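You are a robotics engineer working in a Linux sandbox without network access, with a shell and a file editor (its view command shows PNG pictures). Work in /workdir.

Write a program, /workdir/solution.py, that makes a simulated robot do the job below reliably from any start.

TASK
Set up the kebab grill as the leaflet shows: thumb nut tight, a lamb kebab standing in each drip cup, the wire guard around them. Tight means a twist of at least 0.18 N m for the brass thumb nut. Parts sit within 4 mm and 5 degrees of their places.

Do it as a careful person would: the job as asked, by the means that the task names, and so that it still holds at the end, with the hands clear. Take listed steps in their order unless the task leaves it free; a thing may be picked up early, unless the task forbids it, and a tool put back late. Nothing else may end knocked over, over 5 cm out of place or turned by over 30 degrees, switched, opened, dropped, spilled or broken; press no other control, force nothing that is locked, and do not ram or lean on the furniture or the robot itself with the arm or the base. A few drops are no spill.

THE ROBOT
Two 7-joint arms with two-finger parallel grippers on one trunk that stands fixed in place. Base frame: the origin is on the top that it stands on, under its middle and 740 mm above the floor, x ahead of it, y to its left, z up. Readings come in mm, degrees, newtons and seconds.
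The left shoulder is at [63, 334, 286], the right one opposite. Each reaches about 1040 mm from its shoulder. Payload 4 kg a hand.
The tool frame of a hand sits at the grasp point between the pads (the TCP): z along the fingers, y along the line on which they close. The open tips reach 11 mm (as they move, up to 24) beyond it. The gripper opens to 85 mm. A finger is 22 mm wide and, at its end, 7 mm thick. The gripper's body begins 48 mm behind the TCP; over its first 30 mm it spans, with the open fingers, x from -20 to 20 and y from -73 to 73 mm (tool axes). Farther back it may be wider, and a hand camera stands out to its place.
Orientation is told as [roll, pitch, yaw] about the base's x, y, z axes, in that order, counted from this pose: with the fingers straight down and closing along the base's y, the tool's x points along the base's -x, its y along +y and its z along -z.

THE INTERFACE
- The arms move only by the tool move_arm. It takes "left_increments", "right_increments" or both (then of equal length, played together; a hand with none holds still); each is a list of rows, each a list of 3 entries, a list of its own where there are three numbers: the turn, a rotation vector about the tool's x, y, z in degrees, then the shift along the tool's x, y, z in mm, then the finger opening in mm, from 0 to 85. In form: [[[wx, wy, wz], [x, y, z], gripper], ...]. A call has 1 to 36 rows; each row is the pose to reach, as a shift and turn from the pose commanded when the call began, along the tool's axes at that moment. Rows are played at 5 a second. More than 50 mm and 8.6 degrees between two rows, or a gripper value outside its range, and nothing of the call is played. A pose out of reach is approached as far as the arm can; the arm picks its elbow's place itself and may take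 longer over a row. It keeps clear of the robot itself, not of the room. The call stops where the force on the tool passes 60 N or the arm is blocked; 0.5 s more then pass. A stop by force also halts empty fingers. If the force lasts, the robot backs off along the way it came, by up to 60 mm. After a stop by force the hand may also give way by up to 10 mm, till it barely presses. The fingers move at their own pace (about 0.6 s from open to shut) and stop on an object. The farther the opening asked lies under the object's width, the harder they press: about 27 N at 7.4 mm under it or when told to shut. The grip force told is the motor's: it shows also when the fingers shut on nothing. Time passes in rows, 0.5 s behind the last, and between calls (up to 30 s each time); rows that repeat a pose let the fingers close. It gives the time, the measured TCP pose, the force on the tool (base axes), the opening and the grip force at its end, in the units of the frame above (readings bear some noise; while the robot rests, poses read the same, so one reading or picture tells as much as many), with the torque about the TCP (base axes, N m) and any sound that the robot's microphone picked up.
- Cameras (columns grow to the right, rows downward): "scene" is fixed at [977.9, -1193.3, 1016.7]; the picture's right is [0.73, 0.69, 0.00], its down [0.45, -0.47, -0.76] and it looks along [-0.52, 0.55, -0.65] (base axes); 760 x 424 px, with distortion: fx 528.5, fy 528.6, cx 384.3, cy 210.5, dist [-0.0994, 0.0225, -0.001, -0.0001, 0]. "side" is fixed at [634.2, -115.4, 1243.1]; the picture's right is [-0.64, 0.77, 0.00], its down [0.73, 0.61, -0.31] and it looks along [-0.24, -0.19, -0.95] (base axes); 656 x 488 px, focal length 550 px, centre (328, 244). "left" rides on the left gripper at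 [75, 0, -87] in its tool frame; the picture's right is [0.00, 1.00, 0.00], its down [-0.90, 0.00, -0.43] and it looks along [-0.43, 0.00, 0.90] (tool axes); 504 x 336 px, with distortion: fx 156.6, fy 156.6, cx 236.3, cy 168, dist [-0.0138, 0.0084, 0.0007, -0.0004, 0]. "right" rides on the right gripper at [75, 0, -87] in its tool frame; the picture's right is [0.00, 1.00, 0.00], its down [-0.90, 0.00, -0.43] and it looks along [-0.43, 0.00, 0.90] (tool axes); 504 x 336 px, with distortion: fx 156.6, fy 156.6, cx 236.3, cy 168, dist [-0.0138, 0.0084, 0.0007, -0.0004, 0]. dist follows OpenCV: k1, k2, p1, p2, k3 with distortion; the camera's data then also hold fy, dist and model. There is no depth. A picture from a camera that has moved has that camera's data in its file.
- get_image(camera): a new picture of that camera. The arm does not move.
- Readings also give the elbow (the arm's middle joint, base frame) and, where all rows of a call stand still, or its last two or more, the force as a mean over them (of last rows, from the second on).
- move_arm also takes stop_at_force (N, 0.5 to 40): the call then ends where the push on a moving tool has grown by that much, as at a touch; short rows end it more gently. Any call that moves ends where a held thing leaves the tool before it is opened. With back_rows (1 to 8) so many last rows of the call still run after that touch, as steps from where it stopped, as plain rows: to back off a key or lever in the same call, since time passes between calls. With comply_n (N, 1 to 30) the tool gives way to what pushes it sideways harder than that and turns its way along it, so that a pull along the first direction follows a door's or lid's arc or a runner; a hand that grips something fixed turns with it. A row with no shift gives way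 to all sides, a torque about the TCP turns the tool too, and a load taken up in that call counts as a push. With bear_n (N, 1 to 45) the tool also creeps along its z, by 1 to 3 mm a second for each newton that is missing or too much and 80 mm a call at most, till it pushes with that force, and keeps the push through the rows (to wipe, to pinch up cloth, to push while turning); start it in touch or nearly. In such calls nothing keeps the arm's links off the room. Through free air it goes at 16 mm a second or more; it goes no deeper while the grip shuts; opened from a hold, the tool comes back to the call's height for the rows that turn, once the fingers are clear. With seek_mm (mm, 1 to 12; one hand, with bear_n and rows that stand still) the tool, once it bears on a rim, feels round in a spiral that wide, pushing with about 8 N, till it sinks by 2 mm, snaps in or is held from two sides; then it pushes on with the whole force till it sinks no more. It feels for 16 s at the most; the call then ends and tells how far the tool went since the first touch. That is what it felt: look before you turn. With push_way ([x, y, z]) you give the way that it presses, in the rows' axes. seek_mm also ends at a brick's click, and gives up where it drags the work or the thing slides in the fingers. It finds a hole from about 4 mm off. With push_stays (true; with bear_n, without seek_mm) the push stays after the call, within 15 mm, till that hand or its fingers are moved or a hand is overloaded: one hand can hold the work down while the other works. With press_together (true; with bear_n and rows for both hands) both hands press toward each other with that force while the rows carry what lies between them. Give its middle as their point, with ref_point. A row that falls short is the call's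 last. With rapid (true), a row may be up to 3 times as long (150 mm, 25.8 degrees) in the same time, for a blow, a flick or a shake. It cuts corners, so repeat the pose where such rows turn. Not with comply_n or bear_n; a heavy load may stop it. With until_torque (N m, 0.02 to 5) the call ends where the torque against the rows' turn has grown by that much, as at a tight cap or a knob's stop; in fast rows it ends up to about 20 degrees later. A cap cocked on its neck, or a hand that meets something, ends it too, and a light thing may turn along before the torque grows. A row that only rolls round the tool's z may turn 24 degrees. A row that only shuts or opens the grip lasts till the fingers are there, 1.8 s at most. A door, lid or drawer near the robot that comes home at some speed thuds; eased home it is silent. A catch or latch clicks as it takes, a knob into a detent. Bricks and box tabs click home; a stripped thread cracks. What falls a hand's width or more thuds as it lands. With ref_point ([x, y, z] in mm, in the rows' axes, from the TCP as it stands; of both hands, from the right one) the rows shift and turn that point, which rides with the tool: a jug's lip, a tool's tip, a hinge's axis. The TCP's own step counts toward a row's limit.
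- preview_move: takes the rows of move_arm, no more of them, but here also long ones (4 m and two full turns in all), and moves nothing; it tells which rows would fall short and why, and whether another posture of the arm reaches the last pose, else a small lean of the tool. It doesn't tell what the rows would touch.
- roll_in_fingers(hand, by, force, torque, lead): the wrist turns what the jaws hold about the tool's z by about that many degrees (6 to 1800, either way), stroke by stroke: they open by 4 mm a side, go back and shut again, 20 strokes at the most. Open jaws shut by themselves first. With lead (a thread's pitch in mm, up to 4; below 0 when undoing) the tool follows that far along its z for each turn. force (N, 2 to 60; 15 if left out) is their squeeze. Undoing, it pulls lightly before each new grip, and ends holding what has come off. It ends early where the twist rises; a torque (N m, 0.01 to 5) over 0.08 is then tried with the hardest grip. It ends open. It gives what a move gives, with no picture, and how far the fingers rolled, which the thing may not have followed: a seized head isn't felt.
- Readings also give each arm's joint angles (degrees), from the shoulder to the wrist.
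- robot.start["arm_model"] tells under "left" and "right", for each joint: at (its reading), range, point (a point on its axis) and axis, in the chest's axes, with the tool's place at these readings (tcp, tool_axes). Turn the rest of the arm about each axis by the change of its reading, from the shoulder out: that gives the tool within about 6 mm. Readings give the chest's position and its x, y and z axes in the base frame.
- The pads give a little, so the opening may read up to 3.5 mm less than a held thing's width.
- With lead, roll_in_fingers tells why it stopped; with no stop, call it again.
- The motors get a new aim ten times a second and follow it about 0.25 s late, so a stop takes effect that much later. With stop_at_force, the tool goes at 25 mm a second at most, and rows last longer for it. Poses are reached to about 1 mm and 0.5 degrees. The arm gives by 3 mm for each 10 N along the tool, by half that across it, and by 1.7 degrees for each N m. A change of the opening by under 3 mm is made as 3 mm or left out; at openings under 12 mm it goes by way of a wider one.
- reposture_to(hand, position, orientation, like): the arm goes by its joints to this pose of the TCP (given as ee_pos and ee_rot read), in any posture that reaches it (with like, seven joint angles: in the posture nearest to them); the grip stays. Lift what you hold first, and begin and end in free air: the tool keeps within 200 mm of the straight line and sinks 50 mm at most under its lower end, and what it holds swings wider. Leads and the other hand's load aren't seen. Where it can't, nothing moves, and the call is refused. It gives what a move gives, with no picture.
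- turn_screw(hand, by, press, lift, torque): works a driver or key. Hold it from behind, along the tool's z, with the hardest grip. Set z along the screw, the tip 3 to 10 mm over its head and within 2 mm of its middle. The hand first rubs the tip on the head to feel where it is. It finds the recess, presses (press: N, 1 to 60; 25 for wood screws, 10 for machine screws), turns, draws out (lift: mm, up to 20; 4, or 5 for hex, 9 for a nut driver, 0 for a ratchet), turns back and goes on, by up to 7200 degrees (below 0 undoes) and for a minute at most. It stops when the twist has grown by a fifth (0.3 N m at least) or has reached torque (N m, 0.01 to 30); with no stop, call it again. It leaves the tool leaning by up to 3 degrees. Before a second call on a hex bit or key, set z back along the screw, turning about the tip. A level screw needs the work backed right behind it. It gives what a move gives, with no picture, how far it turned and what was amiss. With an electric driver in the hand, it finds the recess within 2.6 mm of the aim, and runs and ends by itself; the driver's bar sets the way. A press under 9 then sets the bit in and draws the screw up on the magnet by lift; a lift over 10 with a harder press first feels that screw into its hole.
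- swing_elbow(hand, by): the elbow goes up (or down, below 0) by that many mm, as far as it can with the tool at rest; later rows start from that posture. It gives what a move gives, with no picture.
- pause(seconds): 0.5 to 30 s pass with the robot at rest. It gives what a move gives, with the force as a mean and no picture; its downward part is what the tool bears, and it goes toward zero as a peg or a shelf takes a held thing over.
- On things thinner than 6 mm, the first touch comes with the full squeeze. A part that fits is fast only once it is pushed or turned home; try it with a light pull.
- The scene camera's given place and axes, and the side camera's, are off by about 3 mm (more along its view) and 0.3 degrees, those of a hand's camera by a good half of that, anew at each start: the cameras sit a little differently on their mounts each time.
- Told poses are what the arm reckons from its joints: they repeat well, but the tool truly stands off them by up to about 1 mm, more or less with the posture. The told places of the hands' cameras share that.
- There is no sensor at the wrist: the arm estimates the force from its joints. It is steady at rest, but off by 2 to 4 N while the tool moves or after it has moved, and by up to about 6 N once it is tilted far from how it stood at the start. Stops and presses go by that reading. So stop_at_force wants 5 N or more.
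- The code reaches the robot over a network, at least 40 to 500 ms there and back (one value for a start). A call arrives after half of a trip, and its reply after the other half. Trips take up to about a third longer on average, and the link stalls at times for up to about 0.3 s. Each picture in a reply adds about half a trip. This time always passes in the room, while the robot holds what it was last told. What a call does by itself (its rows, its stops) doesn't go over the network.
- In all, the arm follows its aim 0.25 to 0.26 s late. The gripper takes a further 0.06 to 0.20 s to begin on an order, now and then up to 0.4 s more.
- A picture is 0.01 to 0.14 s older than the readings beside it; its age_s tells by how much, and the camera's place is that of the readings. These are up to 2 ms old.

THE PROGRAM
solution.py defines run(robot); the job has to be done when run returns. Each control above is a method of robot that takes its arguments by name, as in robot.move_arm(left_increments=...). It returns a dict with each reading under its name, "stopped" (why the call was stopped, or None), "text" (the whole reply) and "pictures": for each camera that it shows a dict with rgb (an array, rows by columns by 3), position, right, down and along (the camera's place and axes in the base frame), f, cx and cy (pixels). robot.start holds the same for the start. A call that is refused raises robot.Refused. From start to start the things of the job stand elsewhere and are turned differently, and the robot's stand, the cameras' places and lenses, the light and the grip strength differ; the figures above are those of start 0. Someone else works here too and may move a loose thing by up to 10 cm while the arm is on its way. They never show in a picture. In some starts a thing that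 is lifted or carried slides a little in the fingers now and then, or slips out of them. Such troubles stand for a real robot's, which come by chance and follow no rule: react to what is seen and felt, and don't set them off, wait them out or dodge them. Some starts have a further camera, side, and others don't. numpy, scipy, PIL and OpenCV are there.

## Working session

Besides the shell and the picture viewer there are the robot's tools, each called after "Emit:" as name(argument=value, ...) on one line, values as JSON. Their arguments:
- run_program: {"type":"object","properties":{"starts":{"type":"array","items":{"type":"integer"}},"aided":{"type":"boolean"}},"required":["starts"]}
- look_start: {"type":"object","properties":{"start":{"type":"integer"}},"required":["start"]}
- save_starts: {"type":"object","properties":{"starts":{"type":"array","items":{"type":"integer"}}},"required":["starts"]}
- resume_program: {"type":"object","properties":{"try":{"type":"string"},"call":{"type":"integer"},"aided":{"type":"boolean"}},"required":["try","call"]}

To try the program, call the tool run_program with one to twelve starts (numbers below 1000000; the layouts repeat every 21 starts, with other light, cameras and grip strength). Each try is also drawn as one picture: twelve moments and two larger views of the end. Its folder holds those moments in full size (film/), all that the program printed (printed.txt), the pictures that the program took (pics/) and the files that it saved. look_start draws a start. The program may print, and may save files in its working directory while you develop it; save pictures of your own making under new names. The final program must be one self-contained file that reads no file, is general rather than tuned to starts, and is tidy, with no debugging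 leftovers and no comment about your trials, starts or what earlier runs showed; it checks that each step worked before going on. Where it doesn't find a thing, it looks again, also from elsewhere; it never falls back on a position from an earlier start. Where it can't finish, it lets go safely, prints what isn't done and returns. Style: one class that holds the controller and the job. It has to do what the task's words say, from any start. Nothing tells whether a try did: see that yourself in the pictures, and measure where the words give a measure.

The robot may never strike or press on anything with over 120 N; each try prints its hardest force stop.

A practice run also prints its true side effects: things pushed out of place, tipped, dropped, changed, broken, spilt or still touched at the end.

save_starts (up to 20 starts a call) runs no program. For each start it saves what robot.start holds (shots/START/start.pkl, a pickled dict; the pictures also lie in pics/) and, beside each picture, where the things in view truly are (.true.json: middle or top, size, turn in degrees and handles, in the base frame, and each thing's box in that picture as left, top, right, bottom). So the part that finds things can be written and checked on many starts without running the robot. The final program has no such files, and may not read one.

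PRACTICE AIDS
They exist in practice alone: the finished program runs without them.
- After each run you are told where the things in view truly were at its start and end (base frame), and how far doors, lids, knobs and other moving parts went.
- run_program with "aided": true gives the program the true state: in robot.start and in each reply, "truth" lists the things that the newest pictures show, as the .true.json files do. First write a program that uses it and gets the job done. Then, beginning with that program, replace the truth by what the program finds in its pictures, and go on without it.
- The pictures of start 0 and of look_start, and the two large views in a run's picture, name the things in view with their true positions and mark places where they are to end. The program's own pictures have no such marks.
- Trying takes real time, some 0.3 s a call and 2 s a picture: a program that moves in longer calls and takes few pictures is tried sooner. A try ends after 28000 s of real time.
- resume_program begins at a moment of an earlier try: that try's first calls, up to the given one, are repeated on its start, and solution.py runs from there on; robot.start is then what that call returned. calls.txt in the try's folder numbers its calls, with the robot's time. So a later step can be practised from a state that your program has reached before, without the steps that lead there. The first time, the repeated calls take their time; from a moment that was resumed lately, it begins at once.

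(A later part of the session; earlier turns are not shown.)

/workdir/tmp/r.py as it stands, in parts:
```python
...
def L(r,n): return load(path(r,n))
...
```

```bash
cd /workdir/tmp && cat show.py r.py; ls ../runs/039_start34/*.pkl | tail -12; tail -30 ../runs/039_start34/calls.txt | cut -c1-200
```

```text
from r import *
r=sys.argv[1]; ns=[int(a) for a in sys.argv[2:]]
sc=1.5 if len(ns)<=4 else 1
sheet([cv2.resize(L(r,n)[1].rgb.astype(np.uint8),None,fx=sc,fy=sc,interpolation=cv2.INTER_CUBIC) for n in ns],2 if len(ns)<=4 else 3,labels=ns)
import sys,pickle,glob,json,time,copy
sys.path.insert(0,'/workdir/dev')
from grill import *
import grill
np.set_printoptions(precision=1,suppress=True,linewidth=220)
KIND={'ceramic ring':'ring','glass tube':'tube','tube cap':'cap','drip cup':'cup','lamb kebab':'kebab'}
def rundir(r): return glob.glob(f'/workdir/runs/{r}*')[0] if not r.startswith('/') else r
def path(r,n): return glob.glob(f'{rundir(r)}/{n:03d}_*.pkl')[0]
def load(f):
    """state and view as at that picture"""
    d=pickle.load(open(f,'rb')); A=KebabGrill.__new__(KebabGrill); A.__dict__.update(d['state']); A.now=d
    if isinstance(A.board,Item): A.board=A.frame(A.board.middle,A.spin(A.board.yaw))
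    A.__dict__.setdefault("rack",None); A.__dict__.setdefault("unknown",[]); A.__dict__.setdefault("misses",[]); A.__dict__.setdefault("doubt",None); A.__dict__.setdefault("tried",[])
    for p in A.parts: vars(p).setdefault('fallen',False); vars(p).setdefault('seat',None)
    c,p=list(d['pictures'].items())[0]; v=A.view_of(p,c); v.truth=d.get('truth'); v.file=f
    return A,v
def L(r,n): return load(path(r,n))
def crop(A,v,c,half=32,sc=4):
    u=A.project(v,np.array(c,float))
    im=cv2.getRectSubPix(np.ascontiguousarray(v.rgb),(2*half+1,2*half+1),tuple(map(float,u)))
    return cv2.resize(im,None,fx=sc,fy=sc,interpolation=cv2.INTER_CUBIC).clip(0,255).astype(np.uint8)
def draw(A,v,kind,pose,half=32,sc=4,marks=True):
    c=pose[:3,3]+pose[:3,2]*SHAPES[kind][-1][2]/2; im=crop(A,v,c,half,sc); u=A.project(v,c); m=MARKS[kind]
    for r,z in [(r,z) for r,z,w in m.rims]*marks:
        px=(A.project(v,A.apply(pose,r*A.flat(np.arange(0,360,20.))+z*UP))-u+half+.5)*sc-.5
        for p in px: cv2.circle(im,tuple(np.round(p).astype(int).tolist()),1,(0,255,0),-1)
    return im
def sheet(ims,cols,out='/workdir/tmp/a.png',labels=None):
    h=max(i.shape[0] for i in ims); w=max(i.shape[1] for i in ims); W=np.zeros((h*-(-len(ims)//cols),w*cols,3),np.uint8)
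    for k,i in enumerate(ims):
        y,x=k//cols*h,k%cols*w; W[y:y+i.shape[0],x:x+i.shape[1]]=i
        if labels: cv2.putText(W,str(labels[k]),(x+3,y+14),0,.45,(255,255,0),1)
    cv2.imwrite(out,W[...,::-1])
def tilt(P): return np.degrees(np.arccos(np.clip(P[2,2],-1,1)))
../runs/039_start34/092_take_kebab.pkl
../runs/039_start34/093_lift_kebab.pkl
../runs/039_start34/094_sight_kebab.pkl
../runs/039_start34/095_spear_kebab.pkl
../runs/039_start34/096_seated_kebab.pkl
../runs/039_start34/097_seated_kebab.pkl
../runs/039_start34/098_seated_kebab.pkl
../runs/039_start34/099_seated_kebab.pkl
../runs/039_start34/100_look_round.pkl
../runs/039_start34/101_look_round.pkl
../runs/039_start34/102_look_round.pkl
../runs/039_start34/103_look_round.pkl
472 977.4 s move_arm
473 978.2 s move_arm
474 979.0 s move_arm
475 983.6 s move_arm
476 985.8 s move_arm
477 985.9 s get_image
478 988.6 s move_arm
479 989.8 s move_arm
480 991.3 s move_arm
481 991.5 s get_image
482 994.1 s move_arm
483 996.4 s move_arm
484 996.5 s get_image
485 999.4 s move_arm
486 999.5 s get_image
487 1002.1 s move_arm
488 1004.5 s move_arm
489 1004.6 s get_image
490 1008.2 s move_arm
491 1011.3 s move_arm
492 1014.9 s move_arm
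493 1015.0 s get_image
494 1016.8 s move_arm
495 1016.9 s get_image
496 1018.7 s move_arm
497 1018.8 s get_image
498 1020.5 s move_arm
499 1020.6 s get_image
500 1027.8 s move_arm
501 1031.2 s move_arm
```

```bash
cd /workdir/tmp && python show.py 039_start34 93 94 95 96 97 98 && cat > t10.py <<'E'
from r import *
for run,ns in (('039_start34',range(93,101)),('039_start9',range(104,112))):
  print(run)
  for n in ns:
    A,v=L(run,n)
    G=A.grill
    print(n,v.file.split('/')[-1],v.camera,A.now['time'],A.now[v.camera+'_ee_pos'],A.now[v.camera+'_ee_rot'],A.now[v.camera+'_opening'])
    for t in v.truth:
        c=np.array(t['centre'])
        if ('kebab' in t['name'] or 'cup' in t['name']) and np.linalg.norm(c[:2]-(G[:2]+[-15,67]))<40: print('     ',t['name'],c,t.get('tilt'))
E
python t10.py
```

```text
039_start34
93 093_lift_kebab.pkl left 966.6 [401.5, -74.2, 258.6] [-0.1, -14.8, -130.1] 13.2
      drip cup [ 331. -233.   65.] 0
94 094_sight_kebab.pkl left 970.6 [331.1, -233.1, 275.9] [0.0, -12.5, -109.6] 13.2
      drip cup [ 331. -233.   65.] 0
      lamb kebab [ 330. -233.  192.] 1
95 095_spear_kebab.pkl left 985.8 [332.5, -234.1, 232.0] [0.3, -12.7, -109.7] 13.2
      drip cup [ 331. -234.   65.] 0
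      lamb kebab [ 331. -235.  148.] 1
96 096_seated_kebab.pkl left 991.3 [314.9, -262.8, 370.0] [0.1, -20.0, -120.1] 24.3
      drip cup [ 331. -234.   65.] 0
      lamb kebab [ 328. -237.  148.] 3
97 097_seated_kebab.pkl left 996.4 [230.9, -177.2, 308.9] [0.0, 25.1, 150.1] 24.3
      drip cup [ 331. -234.   65.] 0
      lamb kebab [ 328. -237.  148.] 3
98 098_seated_kebab.pkl left 999.4 [310.3, -161.4, 322.2] [-0.1, 25.1, 105.2] 24.3
      drip cup [ 331. -234.   65.] 0
      lamb kebab [ 328. -237.  148.] 3
99 099_seated_kebab.pkl left 1004.5 [323.8, -235.4, 351.4] [0.2, -19.8, -0.3] 24.3
      drip cup [ 331. -234.   65.] 0
      lamb kebab [ 328. -237.  148.] 3
100 100_look_round.pkl right 1014.9 [233.9, -311.2, 268.2] [0.2, -4.8, 179.9] 24.3
      drip cup [ 331. -234.   65.] 0
      lamb kebab [ 328. -237.  148.] 3
039_start9
104 104_lift_kebab.pkl left 1173.8 [258.2, -128.5, 259.5] [0.0, -14.9, 9.8] 13.3
      drip cup [ 232. -242.   65.] 0
105 105_sight_kebab.pkl left 1183.5 [233.2, -238.8, 275.2] [0.3, -13.3, -131.8] 13.3
      lamb kebab [ 230. -241.  191.] 0
      drip cup [ 232. -242.   65.] 0
106 106_spear_kebab.pkl left 1201.7 [234.9, -240.4, 232.2] [0.3, -13.3, -131.9] 13.3
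      lamb kebab [ 233. -242.  148.] 0
      drip cup [ 232. -241.   65.] 0
107 107_seated_kebab.pkl left 1208.6 [216.4, -259.7, 349.2] [0.1, -4.9, -135.3] 23.9
      lamb kebab [ 233. -246.  148.] 3
      drip cup [ 232. -241.   65.] 0
108 108_seated_kebab.pkl left 1213.6 [151.5, -160.6, 308.8] [-0.2, 25.0, 134.7] 23.9
      lamb kebab [ 233. -246.  148.] 3
      drip cup [ 232. -241.   65.] 0
109 109_seated_kebab.pkl left 1216.8 [213.8, -168.2, 322.2] [-0.3, 24.8, 104.9] 23.9
      lamb kebab [ 233. -246.  148.] 3
      drip cup [ 232. -241.   65.] 0
110 110_seated_kebab.pkl left 1221.8 [256.4, -235.8, 348.2] [0.1, -5.0, 14.6] 23.9
      lamb kebab [ 233. -246.  148.] 3
      drip cup [ 232. -241.   65.] 0
111 111_look_round.pkl left 1224.7 [291.4, -258.3, 245.4] [0.2, 9.8, 29.8] 23.9
      lamb kebab [ 233. -246.  148.] 3
      drip cup [ 232. -241.   65.] 0
```

View /workdir/tmp/a.png

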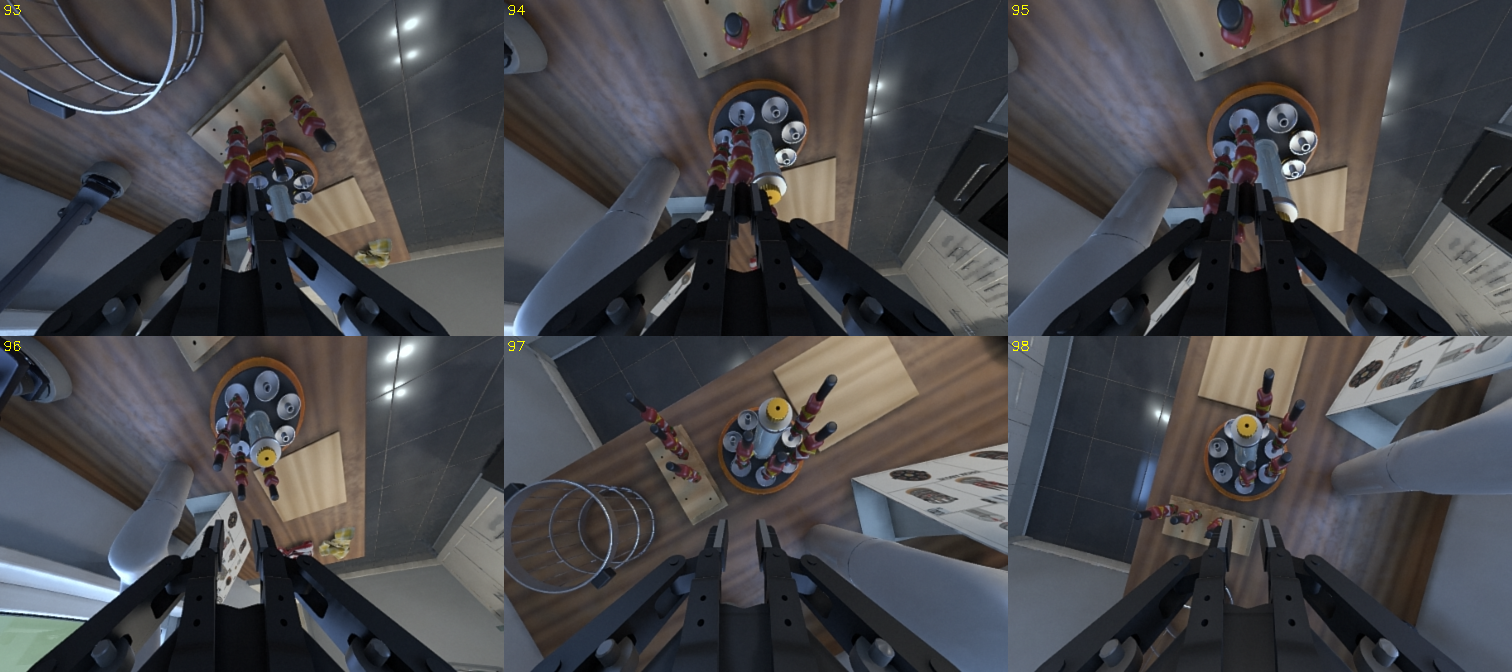

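```bash
cd /workdir && cat dev/src/5_parts.py
```

```text
    # ---------------------------------------------------------------- finding the round parts

    def edges(self, view, soft=0.):
        """For each pixel the direction of the edge there, as its doubled angle, scaled by its clarity."""
        if not hasattr(view, 'edges'):
            logs = np.log(self.blur(view.rgb, .7) + 15)
            layers = 2.5 * logs - 1.5 * logs.mean(axis=-1, keepdims=True)
            x, y = cv2.Scharr(layers, -1, 1, 0) / 32, cv2.Scharr(layers, -1, 0, 1) / 32
            xx, yy, xy = (x * x).sum(-1), (y * y).sum(-1), (x * y).sum(-1)
            scale = self.in_sight(view) / (1.5 * self.blur(xx + yy, 2.) + .4 * (xx + yy) + .003)
            view.edges = {0.: np.dstack([(yy - xx) * scale, -2 * xy * scale])}
        if soft not in view.edges:
            view.edges[soft] = self.blur(view.edges[0.], soft) * (1 + soft / 2)
        return view.edges[soft]

    def along(self, view, pixels, tangents, soft):
        """How well edges of the picture run through the pixels in the given directions."""
        field, (x, y) = self.sample(self.edges(view, soft), pixels), np.moveaxis(tangents, -1, 0)
        return (field[..., 0] * (x * x - y * y) + field[..., 1] * 2 * x * y) / (x * x + y * y + 1e-6)

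    def match(self, view, kind, poses, soft=0.):
        """How well a part of this kind shows at each of the poses, from 0 to about 1."""
        marks = MARKS[kind]
        local = (np.linalg.inv(view.pose) @ poses).astype(np.float32)
        eye = np.linalg.inv(local)[:, :3, 3]

        def seen(points):
            return self.lens(view, self.apply(local, points.astype(np.float32)))

        total = np.zeros(len(poses))
        for radius, height, weight in marks.rims:
            around = self.flat(np.linspace(0., 360., int(12 + radius), endpoint=False))
            pixels = seen(radius * around + height * UP)
            values = self.along(view, pixels, np.roll(pixels, 1, axis=1) - np.roll(pixels, -1, axis=1), soft)
            if weight < 0:
                values *= 2 * (eye @ around.T > radius)
            total += abs(weight) * values.mean(axis=1)
        if marks.hole:
            height, inner, outer, weight = marks.hole
            around = self.flat(np.arange(0., 360., 45.))
            hole, wall = (self.sample(self.hue(view, 'light'), seen(radius * around + height * UP)) for radius in (inner, outer))
            shown = self.sample(self.in_sight(view), seen(outer * around + height * UP)).min(axis=1)
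            total += weight * shown * np.tanh((wall - hole) / .3).mean(axis=1)
        if marks.sides:
            radius, low, high, weight = marks.sides
            graze = np.degrees(np.arccos(np.minimum(radius / np.hypot(eye[:, 0], eye[:, 1]), 1.)))
            for side in (-1, 1):
                pixels = seen(radius * self.flat(self.bearing(eye) + side * graze)[:, None]
                              + np.linspace(low, high, 16)[:, None] * UP)
                total += weight / 2 * self.along(view, pixels, np.gradient(pixels, axis=1), soft).mean(axis=1) * (graze > 0)
        return total

    def nudged(self, pose, pivot, changes):
        """The pose shifted by changes[:3] and turned by changes[3:] about the point `pivot` up its axis."""
        centre = pose[:3, 3] + pivot * pose[:3, 2]
        axes = self.turn(changes[..., 3:]) @ pose[:3, :3]
        return self.frame(centre + changes[..., :3] - pivot * axes[..., 2], axes)

    @staticmethod
    def part(kind, pose, score):
        return Item(kind=kind, pose=pose, score=score, placed=False, fallen=False, seat=None)

    @staticmethod
    def stands(kind, pose):
        return pose[2, 2] > (.99 if kind == 'kebab' else .7)

    def measure(self, kind, pose):
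        """The way of matching that suits a part at this pose."""
        if kind in ('tube', 'guard') or self.stands(kind, pose):
            return self.match
        return self.stripes if kind == 'kebab' else self.outline

    def fit(self, views, kind, pose, freedoms, soft=0., rounds=12, count=100, measure=None):
        """The best match near `pose`; the rows of `freedoms` are the likely shifts and turns."""
        freedoms, measure = np.array(freedoms, float), measure or self.measure(kind, pose)
        pivot = MARKS[kind].rims[0][1] if measure == self.match else SHAPES[kind][-1][2] / 2

        def score(trials):
            poses = self.nudged(pose, pivot, trials @ freedoms)
            return sum(measure(view, kind, poses, soft) for view in views) / len(views) - .004 * (trials ** 2).sum(axis=1)

        best, top = self.climb(score, np.zeros(len(freedoms)), np.ones(len(freedoms)), rounds, count)
        return self.nudged(pose, pivot, best @ freedoms), top

    def refit(self, views, kind, pose, shift=3., lean=16., measure=None):
        """Fit a loose part, first roughly and then finely. Returns its pose and how well it shows."""
        freedoms = np.zeros((5, 6))
        freedoms[:3, :3], freedoms[3:, 3:] = shift * np.eye(3), lean * pose[:3, :2].T
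        pose, _ = self.fit(views, kind, pose, freedoms, 1.2, 9, 120, measure)
        return self.fit(views, kind, pose, freedoms / 2.5, 0., 9, 80, measure)

    def sights(self, view, points):
        """How much a picture counts for each point: nothing where it's hidden, more where it's near."""
        shown = self.sample(self.in_sight(view), self.project(view, points)) > .9
        return shown * (300 / np.linalg.norm(points - view.pose[:3, 3], axis=-1)) ** 3

    def witnesses(self, views, point, most=4):
        """The pictures that show the surroundings of a point best."""
        points = point + 20 * self.flat(np.arange(0., 360., 90.))
        weights = np.array([self.sights(view, points).min() for view in views])
        return [views[index] for index in np.argsort(-weights)[:most] if weights[index] > 0]

    def mapped(self, views, grid, measure):
        """The mean over the pictures of `measure(view, points)` on a grid of points."""
        total, weight = np.zeros(grid.shape[:-1]), np.full(grid.shape[:-1], .3)
        for view in views:
            share = self.sights(view, grid)
            shown = share > .1
            if shown.any():
                total[shown] += share[shown] * measure(view, grid[shown])
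                weight[shown] += share[shown]
        return (total / weight).astype(np.float32)

    def disc_map(self, views, grid, radius, stuff=None, sign=1.):
        """How much there seems to be a disc at each point, with more of `stuff` in it than around it."""
        around = radius * self.flat(np.linspace(0., 360., int(14 + radius / 6), endpoint=False))

        def measure(view, points):
            middle, rim = self.project(view, points[:, None]), self.project(view, points[:, None] + around)
            value = self.along(view, rim, np.roll(rim, 1, axis=1) - np.roll(rim, -1, axis=1), 1.2).mean(axis=1)
            if stuff is None:
                return value
            inside, outside = (self.sample(self.hue(view, stuff), middle + share * (rim - middle)) for share in (.65, 1.35))
            return .6 * value + .4 * np.clip(sign * (inside - outside) / .15, -1, 1).mean(axis=1)

        return self.mapped(views, grid, measure)

    @staticmethod
    def peaks(scores, grid, least, most):
        scores = scores + np.linspace(0, 1e-6, scores.size).reshape(scores.shape)
        spots = np.argwhere((scores == ndimage.maximum_filter(scores, 11)) & (scores > least))
        return [grid[tuple(spot)] for spot in sorted(spots, key=lambda spot: -scores[tuple(spot)])[:most]]

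    @staticmethod
    def grid(low, high, step=4.):
        """Evenly spaced points on the top."""
        return np.stack(np.meshgrid(np.arange(low[0], high[0], step), np.arange(low[1], high[1], step), [0.]), -1)[:, :, 0]

    def mosaic(self, views, grid, stuff):
        return self.mapped(views, grid, lambda view, points: self.sample(self.hue(view, stuff), self.project(view, points)))

    def slabs(self, image, grid, half, most):
        """The likeliest rectangles that are brighter in the image than their border, as (x, y, yaw)."""
        reach = np.full(2, 4 * (np.hypot(*half) // 4) + 24)
        offsets, yaws, scores = self.grid(-reach, reach + 1), np.arange(0., 180., 7.5), []
        for yaw in yaws:
            beyond = (abs(offsets @ self.spin(yaw))[..., :2] - half).max(axis=-1)
            inside, border = beyond < 0, (beyond > 2) & (beyond < 16)
            scores.append(cv2.filter2D(image, -1, inside / inside.sum() - border / border.sum()))
        return self.peaks(np.max(scores, axis=0), grid + yaws[np.argmax(scores, axis=0), None] * UP, .05, most)

    def find_board(self, views, grid):
        """The board that some of the parts lie on, or None."""
        image = self.mosaic(views, grid + BOARD_Z * UP, 'pale')
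        outward = self.flat(np.arange(0., 360., 90.))[:, None]
        border = (outward + np.linspace(-.95, .95, 24)[:, None] * np.cross(UP, outward)) * [*BOARD_HALF, 0.]

        def score(trials):
            poses = self.frame(trials * [1, 1, 0], self.spin(trials[:, 2]))
            inside, outside = (self.sample(image, (self.apply(poses, points.reshape(-1, 3)) - grid[0, 0])[..., :2] / 4)
                               for points in (border - 3 * outward, border + 3 * outward))
            sides = np.tanh((inside - outside) / .5).reshape(len(trials), 4, -1).mean(axis=2)
            return (sides.mean(axis=1) + sides.min(axis=1)) / 2

        guesses = self.slabs(np.maximum(image, -.15), grid, BOARD_HALF, 4)
        fits = [self.climb(score, guess + [0, 0, turn], [9., 9., 4.], count=240) for guess in guesses for turn in (0, 90)]
        best, top = max(fits, key=lambda fit: fit[1], default=(None, 0.))
        return self.frame(best * [1, 1, 0], self.spin(best[2])) if top > .15 else None

    def roughness(self, views, pose):
        """How uneven the face of a supposed cap looks."""
        points = np.vstack([radius * self.flat(np.arange(0., 360., 20.)) for radius in (8., 12., 16., 20.)])
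        slopes = points + UP
        shades = [self.sample(self.hue(view, 'light'), self.project(view, self.apply(pose, points + 14 * UP))) for view in views]
        return np.median([np.std(shade - slopes @ np.linalg.lstsq(slopes, shade)[0]) for shade in shades])

    def identify(self, views, point, kinds=('cup', 'cap', 'ring')):
        """The part whose widest rim is at about `point`; it may lean on something."""
        views, found = self.witnesses(views, point), []
        for lean in ([0., 0., 0.], *(30 * self.flat(np.arange(0., 360., 90.)))) if views else ():
            for kind in kinds:
                pivot = MARKS[kind].rims[0][1]
                guess = self.nudged(self.frame(point - pivot * UP), pivot, np.r_[0., 0., 0., lean])
                pose, score = self.refit(views, kind, guess, 4., 14.)
                if kind == 'cap':
                    score -= np.clip(3 * (self.roughness(views, pose) - .04), 0, .3)
                found.append(self.part(kind, pose, score))
            found.sort(key=lambda part: -part.score)
            if found[0].score > .66:
                break
            kinds = [part.kind for part in found[:1]]
        return found[0] if found else None

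    def find_small(self, views, grid, known=()):
        """The cups, the cap, the ring and the nut, but for those at the known places."""
        found = []
        discs = np.maximum(*(self.disc_map(views, grid + height * UP, 23.5, 'warmth', -1.) for height in (14., 27.)))
        nuts = self.disc_map(views, grid + 21 * UP, 14.5, 'brass')
        for scores, most, kinds in ((discs, 12, ('cup', 'cap', 'ring')), (nuts, 4, ('nut',))):
            for point in self.peaks(scores, grid + 21 * UP, .45, most):
                if all(np.hypot(*(point - place)[:2]) > 20 for place in known) and np.hypot(*(point - self.grill)[:2]) > 115:
                    found.append(self.identify(views, point, kinds))
        return [part for part in found if part and part.score > .35]

    def find_tube(self, views, grid):
        """The glass tube, standing or lying."""
        apart = np.linalg.norm(grid - self.grill, axis=-1) > 115
        tops = self.peaks(self.disc_map(views, grid + 135 * UP, 22.) * apart, grid + 135 * UP, .25, 3)
        guesses = [self.frame(top - 130 * UP) for top in tops]
        cool = cv2.morphologyEx(self.mosaic(views, grid + 27 * UP, 'warmth'), cv2.MORPH_BLACKHAT, np.ones((17, 17)))
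        for x, y, yaw in self.slabs(np.tanh(cool / .1) * apart, grid, (65., 23.), 4):
            guesses.append(self.frame([x, y, 27.] - 65 * self.flat(yaw), self.turn(self.swing(UP, self.flat(yaw)))))
        found = []
        for guess in guesses:
            seen = self.witnesses(views, guess[:3, 3] + 100 * guess[:3, 2])
            if seen:
                pose, score = self.refit(seen, 'tube', guess, 4., 3.)
                found.append(self.part('tube', pose, score))
        return sorted((part for part in found if part.score > .35), key=lambda part: -part.score)[:1]

    def kebab_score(self, view, poses):
        """How much there seems to be meat under a dark handle at each pose."""
        meat, handle = (self.project(view, self.apply(poses, np.linspace(*span)[:, None] * UP))
                        for span in ((50., 135., 10), (148., 176., 5)))
        dark = self.sample(self.hue(view, 'black'), handle) * (1 - self.sample(self.hue(view, 'meat'), handle))
        return (self.sample(self.hue(view, 'meat'), meat).mean(axis=-1) * np.maximum(dark.mean(axis=-1), 0)) ** .5

    def find_kebabs(self, views, grid):
        """The kebabs that stand in their rack."""
        scores = self.mapped(views, grid + 165 * UP, lambda view, points: self.kebab_score(view, self.frame(points - 165 * UP)))
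        fits = [self.fit_handle(views, self.frame(point)) for point in self.peaks(scores, grid + BOARD_Z * UP, .15, SEATS + 2)
                if np.hypot(*(point - self.grill)[:2]) > 115]
        return [self.part('kebab', pose, score) for pose, score in fits if score > .55]

    def fit_handle(self, views, pose):
        """An upright kebab with its handle where the pictures have it, and how well that shows."""
        views = self.witnesses(views, pose[:3, 3] + 170 * UP)

        def score(trials):
            poses = self.shifted(pose, trials * [1, 1, 0])
            total = sum(self.match(view, 'kebab', poses, .7) + self.kebab_score(view, poses) for view in views)
            return total / max(len(views), 1) - .001 * (trials ** 2).sum(axis=1)

        best, top = self.climb(score, np.zeros(3), [4., 4., 0.], 8, 100)
        return self.shifted(pose, best), top

    def fit_rack(self, kebabs):
        """The rack, from the kebabs that stand in its holes."""
        feet = np.array([part.pose[:3, 3] * [1, 1, 0] for part in kebabs])
        known = None if self.rack is None else self.apply(self.rack, HOLES)

        def score(trials):
            holes = self.apply(self.frame(trials * [1, 1, 0], self.spin(trials[:, 2])), HOLES)
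            misfit = np.minimum(np.linalg.norm(holes[:, None] - feet[:, None], axis=-1).min(axis=2), 25.)
            return -(misfit ** 2).sum(axis=1) - (0. if known is None else np.linalg.norm(holes - known, axis=-1).sum(axis=1) / 4)

        best, _ = max((self.climb(score, feet.mean(axis=0) + yaw * UP, [30., 30., 20.], count=320) for yaw in range(0, 360, 60)),
                      key=lambda fit: fit[1])
        return self.frame(best * [1, 1, 0], self.spin(best[2]))

    def fit_guard(self, views, pose, shift=4.):
        """The guard near `pose`, with x toward one of its two black tabs, and how well it shows."""
        pose, score = self.fit(views, 'guard', pose, np.diag([shift, shift, 1., 1., 1., 0.])[:5], 1.)
        poses = pose @ self.frame(axes=self.spin(np.arange(-90., 90.)))
        marks = np.array([(x, y, 145.) for y in (-20., -10., 0., 10., 20.) for x in (-112., -106., 106., 112.)])
        weights = np.repeat([-1.5, 1., 1., 1., -1.5], 4)
        dark = 0.
        for view in views:
            pixels = self.project(view, self.apply(poses, marks))
            cool = np.clip(1 - 8 * self.sample(self.hue(view, 'warmth'), pixels), 0, 1)
            shown = self.sample(self.in_sight(view), pixels).reshape(-1, 5, 4).min(axis=1)
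            dark += (self.sample(self.hue(view, 'black'), pixels) * cool * np.tile(shown, 5)) @ weights
        return poses[ndimage.gaussian_filter1d(dark, 1.5, mode='wrap').argmax()], score

    def find_guard(self, views, grid):
        for point in self.peaks(self.disc_map(views, grid + 148 * UP, GUARD_RADIUS), grid, .3, 1):
            pose, score = self.fit_guard(self.witnesses(views, point + 148 * UP), self.frame(point))
            if score > .35:
                return [self.part('guard', pose, score)]
        return []
```

```bash
cd /workdir && cat dev/src/0_head.py dev/src/2_plan.py
```

```text
"""Set up the kebab grill as its leaflet shows.

Lengths are in mm and angles in degrees. Poses are 4x4 frames in the robot's base frame. A part's
frame has its origin in the middle of its foot and z along its axis.
"""
import contextlib
import itertools
from types import SimpleNamespace as Item

import cv2
import numpy as np
from scipy import ndimage, optimize
from scipy.spatial.transform import Rotation

HANDS = ('left', 'right')
UP = np.array([0., 0., 1.])

# The robot.
UPPER_ARM, FOREARM, WRIST = 420.8, 314.4, 309.4
PAD_HALF, FINGER_LINK = 11., 57.15
CAMERA = np.array([75., 0., -87.])
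HAND_BOXES = [((62, 98), (-24, 24), (-118, -83)), ((38, 62), (-15, 15), (-120, -105)),
              ((-56, -31), (-22, 22), (-125, -82)), ((55, 85), (-45, 45), (-190, -145))]
HAND_DRUMS = [(38, -100), (38, -120), (46, -142), (46, -175), (46, -210), (46, -250), (50, -300)]
EFFORT = np.array([7., 1., 1., 5., 5., 3.])
STAND = [(0., 0., 50., -1., 130.), (-60., 0., 40., -1., 130.), (-105., 0., 40., -1., 1500.)]

# The grill.
BASE_RADIUS, PLATE_RADIUS, PLATE_Z, STUD_Z, GUARD_RADIUS = 107., 94., 48., 204., 97.5
SEATS, SEAT_CIRCLE, SEAT_RADIUS, SEAT_Z = 7, 68., 18., 54.
BOARD_HALF, BOARD_Z = np.array([124., 148.]), 10.
RACK_HALF, RACK_Z, HOLE_Z = np.array([110., 46.]), 35., 10.
HOLES = np.array([(30. * index, 26. * (-1) ** index, 0.) for index in range(-3, 4)])
NUT_Z, NUT_TORQUE = 196., .35
CUBES = np.array([46., 75., 104., 133.])
# The cubes and slices of a kebab from the tip up: middle, half sizes, tilts and twist, and how red and how yellow each is.
PIECES = np.array([(-.7, -.7, 48.2, 11., 10.1, 11., 2.1, -2.8, .3, 1., 0.), (-.2, .2, 62.5, 11.9, 11., 2.8, -3.2, -1.5, 38.9, -.7, .5),
                   (.5, .3, 74.6, 10.5, 9.7, 10., -2.7, .3, 72.7, 1., 0.), (-.1, -.2, 88.7, 10.7, 11.6, 2.3, 4.3, -1., 22.4, 0., 0.),
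                   (.3, .5, 103.5, 9.5, 10.4, 10.5, -2., 1., 57.9, 1., 0.), (-.1, -.1, 116.9, 11.5, 10.5, 2.4, 5.1, -2.9, 6.7, .1, 1.),
                   (-.1, .8, 130.7, 10.2, 9.3, 9.7, -2.8, -1.4, 42.2, 1., 0.)])

# Each kind of part as a stack of cylinders (radius, from, to).
SHAPES = {
    'ring': [(26., 0., 10.), (17., 10., 17.)],
    'tube': [(23., 0., 130.)],
    'cap': [(17.5, 0., 6.), (25., 6., 14.)],
    'nut': [(7.5, 0., 5.), (14.7, 5., 16.)],
    'cup': [(15., 0., 8.), (23.3, 8., 20.), (6.5, 20., 34.)],
    'kebab': [(2.25, 0., 36.), (13.5, 36., 141.), (6.3, 141., 180.)],
    'guard': [(100., 0., 148.)],
}
# What shows of each in a picture: rims (radius, height, weight; a weight under 0 marks a lower rim,
# of which the near half shows), a dark hole (height, radius in it, radius on its wall, weight) and
# straight sides (radius, from, to, weight).
MARKS = {
    'ring': Item(rims=[(26.2, 10., .4), (26.2, 0., -.1), (8.8, 17.3, .25), (17., 17.3, .1)], hole=(17., 6., 13., .2),
                 sides=None),
    'tube': Item(rims=[(23., 130., .35), (18.3, 130., .2), (23., 0., -.15)], hole=None, sides=(23., 5., 125., .5)),
    'cap': Item(rims=[(25.2, 13.5, .55), (25.2, 6., -.1), (3., 14., .15)], hole=(14., 1., 7., .25), sides=None),
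    'nut': Item(rims=[(14.5, 16., .55), (14.5, 4., -.1), (3., 16., .15)], hole=(16., 1., 7., .25), sides=None),
    'cup': Item(rims=[(23.7, 20.5, .6), (4., 33.7, .3)], hole=(33.7, 2., 5.7, .15), sides=None),
    'kebab': Item(rims=[(6., 180., .4)], hole=None, sides=(6.2, 146., 177., .6)),
    'guard': Item(rims=[(99., 148., .3), (96., 148., .25), (96., 132., .15), (97.5, 75., .25), (97.5, 12., .25)], hole=None,
                  sides=None),
}
# How each is gripped: height of the pads' lowest corner over the foot, length of the contact above
# it, finger gap before the grip, width in the grip, opening asked (what may break is pressed less),
# and the tool's leans, the preferred one first.
GRIPS = {
    'ring': Item(low=2.5, length=8., gap=68., width=50., shut=43., tilts=(40, 44, -54, -58)),
    'tube': Item(low=98., length=30., gap=68., width=46., shut=38., tilts=(0, 15, -15, 30, -30)),
    'cap': Item(low=3.5, length=14., gap=68., width=50., shut=0., tilts=(0, 15, -15, 30, -30)),
    'nut': Item(low=4.5, length=12., gap=50., width=29., shut=0., tilts=(0, 15, -15, 30, -30)),
    'cup': Item(low=22., length=12., gap=32., width=13., shut=0., tilts=(22, 15, 30, 38, 46, 54, -30, -38)),
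    'kebab': Item(low=148., length=32., gap=34., width=12.5, shut=7., tilts=(15, 0, 25)),
    'guard': Item(low=132.6, length=15., gap=30., width=4.5, shut=0., tilts=(0, 18, -18, 33, -33)),
}
# Where the pads may hold a part that lies awkwardly (from, to, width), and the tilts at which it may
# be set down on the way, the better ones first: let go at one of the first group, it falls upright.
ZONES = {'ring': [(0., 10., 50.)], 'tube': [(70., 125., 46.)], 'cap': [(6., 14., 50.)], 'nut': [(5., 16., 29.)],
         'cup': [(21., 34., 13.), (8., 20., 46.), (0., 8., 30.)], 'guard': [],
         'kebab': [(148., 180., 12.5), *((cube - 9, cube + 9, 27.) for cube in CUBES)]}
RESTS = {'ring': [(0, 25, 45, 60), (66,), (85,), (180,)], 'cap': [(0, 25, 45, 60, 70), (78,), (180,)],
         'nut': [(0, 25, 45, 58), (66, 90), (180,)], 'cup': [(0, 20, 35), (60, 80), (138,)],
         'tube': [(0,), (90,)], 'kebab': [(90,)], 'guard': [(0,)]}
# Where each goes: the height of its foot, and how far over that it is aimed, first can catch, and
# may seem to stand when it is home.
PLACES = {
    'ring': Item(z=48., drop=175., entry=130., slack=3.),
    'tube': Item(z=58., drop=168., entry=7., slack=4.),
    'cap': Item(z=182., drop=45., entry=22., slack=3.),
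    'nut': Item(z=201., drop=30., entry=3., slack=3.),
    'cup': Item(z=48., drop=40., entry=6., slack=3.),
    'kebab': Item(z=58., drop=45., entry=24., slack=6.),
    'guard': Item(z=40., drop=222., entry=8., slack=7.5),
}


class KebabGrill:
    """The controller of the two arms and the job that they do."""

    def __init__(self, robot):
        self.robot, self.now = robot, robot.start
        self.shoulder = {hand: self.now['chest position'] + np.array([60., side, 0.])
                         for hand, side in zip(HANDS, (330., -330.))}
        self.aim = {hand: self.pose(hand) for hand in HANDS}
        self.gap, self.opening = dict.fromkeys(HANDS, 85.), dict.fromkeys(HANDS, 85.)
        self.load, self.mount, self.busy, self.doubt = dict.fromkeys(HANDS), {}, None, None
        self.grill, self.front, self.area, self.board, self.rack = None, 0., None, None, None
        self.parts, self.cups, self.unknown, self.misses, self.tried, self.balked = [], {}, [], [], [], []

    # ---------------------------------------------------------------- planning grips

    def part_posts(self, part):
        foot, axis = part.pose[:3, 3], part.pose[:3, 2]
        lean = np.hypot(*axis[:2])
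        posts = []
        for radius, low, high in SHAPES[part.kind]:
            count = int(lean * (high - low) / 10) + 1
            for along in low + (np.arange(count) + .5) * (high - low) / count:
                x, y, z = foot + along * axis
                half = (high - low) / count / 2
                posts.append((x, y, radius + half * lean / 2, -1., z + half * abs(axis[2]) + radius * lean))
        if part.kind == 'guard':
            posts += [(*(foot + side * 104 * part.pose[:3, 0])[:2], 19., -1., foot[2] + 148) for side in (-1, 1)]
        return posts

    def posts(self, hand, skip=None, moving=False):
        """Everything that stands about, as upright cylinders (x, y, radius, from, to)."""
        posts = self.robot_posts(hand, moving) + self.unknown
        if self.grill is not None:
            x, y = self.grill[:2]
            posts += [(x, y, BASE_RADIUS, -1., PLATE_Z - 6), (x, y, 8.5, -1., 178.), (x, y, 3., -1., STUD_Z)]
            posts += [(*seat[:2], 21., -1., SEAT_Z) for seat in self.seats(self.grill, self.front)]
        for part in self.parts:
            if part is not skip and not any(part is load for load in self.load.values()):
                posts += self.part_posts(part)
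        return posts

    @classmethod
    def seats(cls, grill, front):
        return grill[..., None, :] + SEAT_CIRCLE * cls.flat(np.add.outer(front, np.arange(SEATS) * 360 / SEATS))

    def floor(self, points, grow=0.):
        """The height of the top under the given points, or of the board, the rack or the plate on it."""
        height = np.zeros(points.shape[:-1])
        for slab, half, top in ((self.board, BOARD_HALF, BOARD_Z), (self.rack, RACK_HALF, RACK_Z)):
            if slab is not None:
                x, y, _ = np.moveaxis((points - slab[:3, 3]) @ slab[:3, :3], -1, 0)
                height = np.where((abs(x) < half[0] + grow) & (abs(y) < half[1] + grow), top, height)
        if self.grill is not None:
            x, y, _ = np.moveaxis(points - self.grill, -1, 0)
            height = np.where(np.hypot(x, y) < PLATE_RADIUS + grow, PLATE_Z, height)
        return height

    def sunk(self, poses, points, grow=0.):
        """For each pose, how deep the lowest of the points is under the floor."""
        body = self.apply(poses, points)
        return (self.floor(body, grow) - body[..., 2]).max(axis=-1)

    def grip_frame(self, kind, tilt, rise=0.):
        """The tool in a part's frame, the camera toward x, leaning by `tilt`."""
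        grip, angle = GRIPS[kind], np.radians(max(abs(tilt), .01))
        middle, slope = (grip.length - rise) / 2, np.tan(angle)
        corner = -(max(-middle / slope, middle * slope - 2 * PAD_HALF / np.cos(angle)) + middle * slope) / 2
        tip = [np.copysign(1, tilt) * (corner - PAD_HALF * np.cos(angle)), 0., grip.low + rise + PAD_HALF * np.sin(angle)]
        axes = self.facing(0., tilt)
        return self.frame(tip - self.tip_reach(grip.width) * axes[:, 2], axes)

    def alike(self, kind, pose):
        """The poses at which a part looks the same as at `pose`."""
        poses = pose @ self.frame(axes=self.spin(np.arange(0., 360., 180. if kind == 'guard' else 10.)))
        if kind == 'tube' and pose[2, 2] < .5:
            return np.r_[poses, poses @ self.frame(130 * UP, self.turn([180., 0., 0.]))]
        return poses

    def usual_grips(self, kind):
        """The ways to hold an upright part; the guard is held by its top band, between two kebabs and off its tabs."""
        usual, spots = GRIPS[kind], [np.eye(4)]
        if kind == 'guard':
            spots = [self.frame(GUARD_RADIUS * self.flat(angle), self.spin(angle + side))
                     for angle in (np.arange(SEATS) + .5) * 360 / SEATS - 90 for side in (-90, 90) if abs(self.wrap(angle, 180.)) > 25]
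        return [Item(cost=.08 * abs(abs(tilt) - abs(usual.tilts[0])) + rise + (tilt < 0), local=spot @ self.grip_frame(kind, tilt, rise),
                     gap=usual.gap, width=usual.width, shut=usual.shut, pivot=usual.low, tilt=tilt, odd=False)
                for spot in spots for tilt in usual.tilts for rise in ((0.,) if kind == 'guard' else (0., 2.5))]

    def odd_grips(self, part, zones, cramped=False):
        """For each of the zones of a part as it lies, and each tilt of the tool, the grip with the longest contact.
        In a cramped spot the fingers open less, and the hand leans sideways."""
        solid, poses = [(0., 0., *drum) for drum in SHAPES[part.kind]], self.alike(part.kind, part.pose)[:36]
        rolls, more = ([-2, 0, 2, 16, 18, 20], 10.) if cramped else ([0, 18], 18.)
        poses = poses[(abs(poses[:, 2, 1]).argmin() + np.array(rolls)) % len(poses)]
        sides, depths = (grid.ravel() for grid in np.meshgrid(np.linspace(-9., 9., 9), [1.5, 3., 4.5, 6.5, 10., 15.]))
        grips = {}
        for low, high, width in zones:
            tip, pivot, meat = self.tip_reach(width), (low + high) / 2, part.kind == 'kebab' and width > 20
            floor = self.floor(self.apply(part.pose, pivot * UP[None]), -3.)[0] + 1.5
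            shut, spread = (np.vstack([self.box_points(box, 8.) for box in self.finger_boxes(gap)]) for gap in (width + 4, width + more))
            touched = np.stack(np.meshgrid([-2., 0., 2.], [0.], np.arange(low + .5, high)), -1).reshape(-1, 3)
            for pose, tilt in itertools.product(poses, np.arange(-180., 180., 15. if meat else 7.5)):
                axes = self.facing(0., tilt)
                if pose[2, :3] @ axes[:, 2] > -.3:
                    continue
                frames = self.frame(pivot * UP - np.c_[sides, 0 * sides, tip - depths] @ axes.T, axes)
                x, _, z = np.moveaxis(self.apply(np.linalg.inv(frames), touched), -1, 0)
                contact = ((abs(x) < PAD_HALF - 1) & (z < tip - 1) & (z > tip - 36)).sum(axis=1) / 3
                costs = .5 * np.maximum(10 - contact, 0) + 3 * (1 - contact / (high - low)) + .05 * abs(sides) + .05 * abs(depths - 6)
                for index in np.argsort(costs):
                    way = self.shifted(frames[index], np.multiply.outer([0., 12., 24.], pose[2, :3]))
                    fingers = np.vstack([self.apply(way[0], shut), *self.apply(way, spread)])
                    if contact[index] > 3 and self.apply(pose, fingers)[:, 2].min() > floor and self.distance(fingers[None], solid) > 1:
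                        grips[low, tilt, index] = Item(
                            cost=costs[index] + meat * (10 + abs(pivot - 90) / 15), local=frames[index], gap=width + more, width=width,
                            shut=None if meat else max(GRIPS[part.kind].shut, width - 6.5), pivot=pivot, tilt=tilt, odd=True)
                        break
        return list(grips.values())

    def onward_grips(self, part):
        """The grips with which a part can go straight to its place. A kebab's tip has to be in the camera's sight."""
        if part.kind == 'kebab' and not self.stands('kebab', part.pose):
            return [Item(**dict(vars(grip), cost=grip.cost + .3 * max(abs(grip.tilt) - 45, 0) + 6 * (grip.tilt < 0)))
                    for grip in self.odd_grips(part, ZONES['kebab'][:1]) if -50 < grip.tilt < 65]
        return [grip for grip in self.usual_grips(part.kind) if part.pose[2, 2] > .5 and not (part.kind == 'guard' and grip.tilt)]

    def rate(self, hand, poses, lifts, points, posts):
        """How well the tool can come straight down to each pose; under 0 it can't."""
        way = self.shifted(poses[:, None], np.multiply.outer(lifts, UP))
        slack = self.posture(hand, way).slack.min(axis=1)
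        score = np.where(slack < 0, slack - 50, slack)
        good = np.flatnonzero(slack >= 0)
        if len(good):
            room = self.clearance(hand, way[good].reshape(-1, 4, 4), points, posts).reshape(len(good), -1).min(axis=1)
            room = np.where(self.sunk(poses[good], points, 3.) > -1., -5., room)
            score[good] = np.minimum(np.minimum(slack[good], 12.), room - 2) + .05 * (
                np.minimum(slack[good], 30.) + np.minimum(room, 30.)) * (room > 2)
        return score

    def best_pick(self, hand, part, grip):
        """The best side to take a part from, and its rating; a side that has failed is a last choice."""
        poses = self.alike(part.kind, part.pose) @ grip.local
        score = self.rate(hand, poses, [0., 20., 45., 75.], self.hand_points(grip.gap, grip.width), self.posts(hand, part))
        score -= 8 * abs(poses[:, 2, 1]) * (score > 8)
        for miss in self.misses:
            again = (np.linalg.norm(poses[:, :3, 3] - miss[:3, 3], axis=1) < 25) & (abs(poses[:, :3, 1] @ miss[:3, 1]) > .85)
            score[again & (score > 0) & (poses[:, :3, 2] @ miss[:3, 2] > .9)] /= 10
        return score.max(), poses[score.argmax()]

    def best_put(self, hand, part, grip, goal):
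        """The best side to put a part down from, and its rating. On a stopover it may fall the last bit.
        A kebab had better be in reach high over its place, too, where it passes the others."""
        poses, posts = goal.poses @ grip.local, np.array(self.posts(hand, part))
        points, fall = self.hand_points(grip.width + goal.spread, grip.width), 0.
        if not goal.final:
            fall = np.clip(self.sunk(poses, self.box_points([(-11, 11), (-40, 40), (0, self.tip_reach(grip.width))], 99.)) + 2, 0, 9)
            poses = self.shifted(poses, fall[:, None] * UP)
        elif part.kind != 'guard':
            under = (np.hypot(*(posts[:, :2] - goal.pose[:2, 3]).T) < 5) & (posts[:, 2] > 15)
            posts[under, 4] = np.minimum(posts[under, 4], goal.pose[2, 3] - 12)
        score = self.rate(hand, poses, np.linspace(0., goal.drop, 4), points, posts) * (1 - fall / 30)
        if goal.final and part.kind == 'kebab':
            score *= np.clip(1 + self.posture(hand, self.shifted(poses, 200 * UP)).slack / 20, .2, 1.)
        return score.max(), poses[score.argmax()]

    def plan(self, part, grips, goals, hands=HANDS, routed=True):
        """The best hand, grip and two tool poses that take a part to one of the goals, or None."""
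        best = None
        for grip, hand in itertools.product(sorted(grips, key=lambda grip: grip.cost), hands):
            take = None
            for goal in goals:
                if best is not None and best.score > min(15., 1.1 * (take or 15.) + 1.5) - grip.cost - goal.cost:
                    continue
                take, pick = self.best_pick(hand, part, grip) if take is None else (take, pick)
                if take < 0:
                    break
                leave, put = self.best_put(hand, part, grip, goal)
                plan = Item(score=min(take, leave) + .1 * max(take, leave) - grip.cost - goal.cost,
                            part=part, hand=hand, grip=grip, goal=goal, pick=pick, put=put, grips=grips)
                if leave >= 0 and (best is None or plan.score > best.score) and (not routed or self.connects(plan)):
                    best = plan
        return best

    def connects(self, plan):
        """Whether there is a way from the pick to the put."""
        points = np.vstack([self.hand_points(plan.grip.width), self.apply(np.linalg.inv(plan.grip.local), self.part_points(plan.part.kind))])
        return self.route(plan.hand, self.shifted(plan.pick, 75 * UP), self.shifted(plan.put, plan.goal.drop * UP),
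                          points, self.posts(plan.hand, plan.part)) is not None

    def goal(self, kind, seat=None, cost=0.):
        """The place of a part on the grill."""
        place = PLACES[kind]
        foot = self.grill if seat is None else self.seats(self.grill, self.front)[seat]
        if kind == 'kebab':
            foot = self.cups[seat].pose[:3, 3] * [1, 1, 0]
        pose = self.frame(foot + place.z * UP, self.spin(self.front + 90))
        return Item(pose=pose, poses=pose[None] if kind == 'guard' else self.alike(kind, pose), drop=place.drop,
                    entry=place.entry, spread=12., seat=seat, cost=cost, final=True)

    def goals(self, kind):
        """The free places for a kind of part; of the seats, those near a shoulder come first, and those that gave trouble last."""
        if kind not in ('cup', 'kebab'):
            return [self.goal(kind)]
        seats, taken = self.seats(self.grill, self.front), [part.seat for part in self.parts if part.placed and part.kind == kind]
        order = np.argsort(np.min([np.linalg.norm(seats - spot, axis=1) for spot in self.shoulder.values()], axis=0))
        order = sorted(order, key=lambda seat: self.balked.count((kind, seat)))
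        return [self.goal(kind, seat, 2. * rank) for rank, seat in enumerate(seat for seat in order if seat not in taken)]

    def resting(self, kind, spots, headings, tilt):
        """Poses of a part that rests on the floor with its middle over the spots, tilted toward the headings."""
        axes = self.spin(headings) @ self.turn([0., tilt, 0.])
        poses = self.frame(spots - SHAPES[kind][-1][2] / 2 * axes[..., 2], axes)
        return self.shifted(poses, self.sunk(poses, self.part_points(kind))[..., None] * UP)

    def free_poses(self, part):
        """Poses on free level spots, upright or for a kebab lying; first those near, on the board and off the edge."""
        back, right, left = self.area
        spots = self.grid((back + 40, right + 40), (self.grill[0] + 150, left - 40), 50.).reshape(-1, 1, 3)
        costs = (np.linalg.norm(spots - (self.middle(part) + self.grill) / 2, axis=-1) - 100 * (self.floor(spots) == BOARD_Z)
                 + 2 * np.maximum(spots[..., 0] - self.grill[0] - 70, 0))
        headings, tilt = (np.arange(0., 360., 45.), 90.) if part.kind == 'kebab' else (np.zeros(1), 0.)
        poses = self.resting(part.kind, spots[costs.ravel().argsort()], headings, tilt).reshape(-1, 4, 4)
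        body = self.apply(poses, self.part_points(part.kind))
        level = np.ptp(np.c_[self.floor(body, 15.), self.floor(body, -15.)], axis=1) == 0
        return poses[level & (self.distance(body, self.posts(HANDS[0], part)) > 35) & (self.floor(body).max(axis=1) <= BOARD_Z)]

    def stopovers(self, part, goals):
        """A few free spots from which a hand can take the part on to one of the goals."""
        start, stops, grips = part.pose, [], None
        for part.pose in self.free_poses(part)[:80]:
            if all(np.linalg.norm(stop.pose[:3, 3] - part.pose[:3, 3]) > 80 for stop in stops) and len(stops) < 7:
                grips = grips or self.onward_grips(part)
                plan = self.plan(part, grips, goals, routed=False)
                if plan and plan.score > 2:
                    stops.append(Item(pose=part.pose, spot=self.middle(part) * [1, 1, 0], cost=4 + len(stops) / 2 - plan.score / 4))
        part.pose = start
        return stops

    def relay(self, part, goals):
        """A plan that sets a part down in the open and more upright, so that another grip can take it on."""
        kind, stops, headings = part.kind, self.stopovers(part, goals), np.arange(0., 360., 10.)
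        self.tried.append(self.middle(part))
        for cramped in (False, True):
            grips = self.odd_grips(part, ZONES[kind], cramped) + (self.usual_grips(kind) if part.pose[2, 2] > .5 else [])
            for tilts in RESTS[kind]:
                plan = self.plan(part, grips, [
                    Item(poses=self.alike(kind, stop.pose) if kind == 'kebab' else
                         np.concatenate([self.resting(kind, stop.spot, headings, side) for side in {tilt, -tilt}]),
                         drop=45., spread=40. if kind == 'cup' else 20., cost=stop.cost + .12 * (tilt - tilts[0]), final=False)
                    for tilt in tilts for stop in stops if tilt < 100 or not any(np.hypot(*(stop.spot - spot)[:2]) < 40 for spot in self.tried)])
                if plan:
                    return plan
        return None

    def choose(self, kind):
        """The plan for the next part of a kind: what has fallen comes first. Failing a direct way, the part goes
        to a stopover, and failing that, a small part that is in the way does."""
        goals, plans = self.goals(kind), []
        parts = sorted(self.loose(kind), key=lambda part: not part.fallen)
        for part in parts:
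            plan = self.plan(part, self.onward_grips(part), goals)
            if part.fallen and (plan is None or plan.score < -8):
                plan = self.relay(part, goals) or plan
            plans += [plan] if plan else []
            if plan and (part.fallen or plan.score > 9):
                return plan
        for part in parts:
            plans = plans or [plan for plan in [not part.fallen and self.relay(part, goals)] if plan]
        for other in self.beside(self.middle(parts[0])):
            if other.kind != kind and other.kind in ('ring', 'cap', 'nut', 'cup'):
                plans = plans or [plan for plan in [self.relay(other, self.goals(other.kind))] if plan]
        if not plans:
            raise RuntimeError(f'no hand gets a grip on a {kind}')
        return max(plans, key=lambda plan: plan.score)
```

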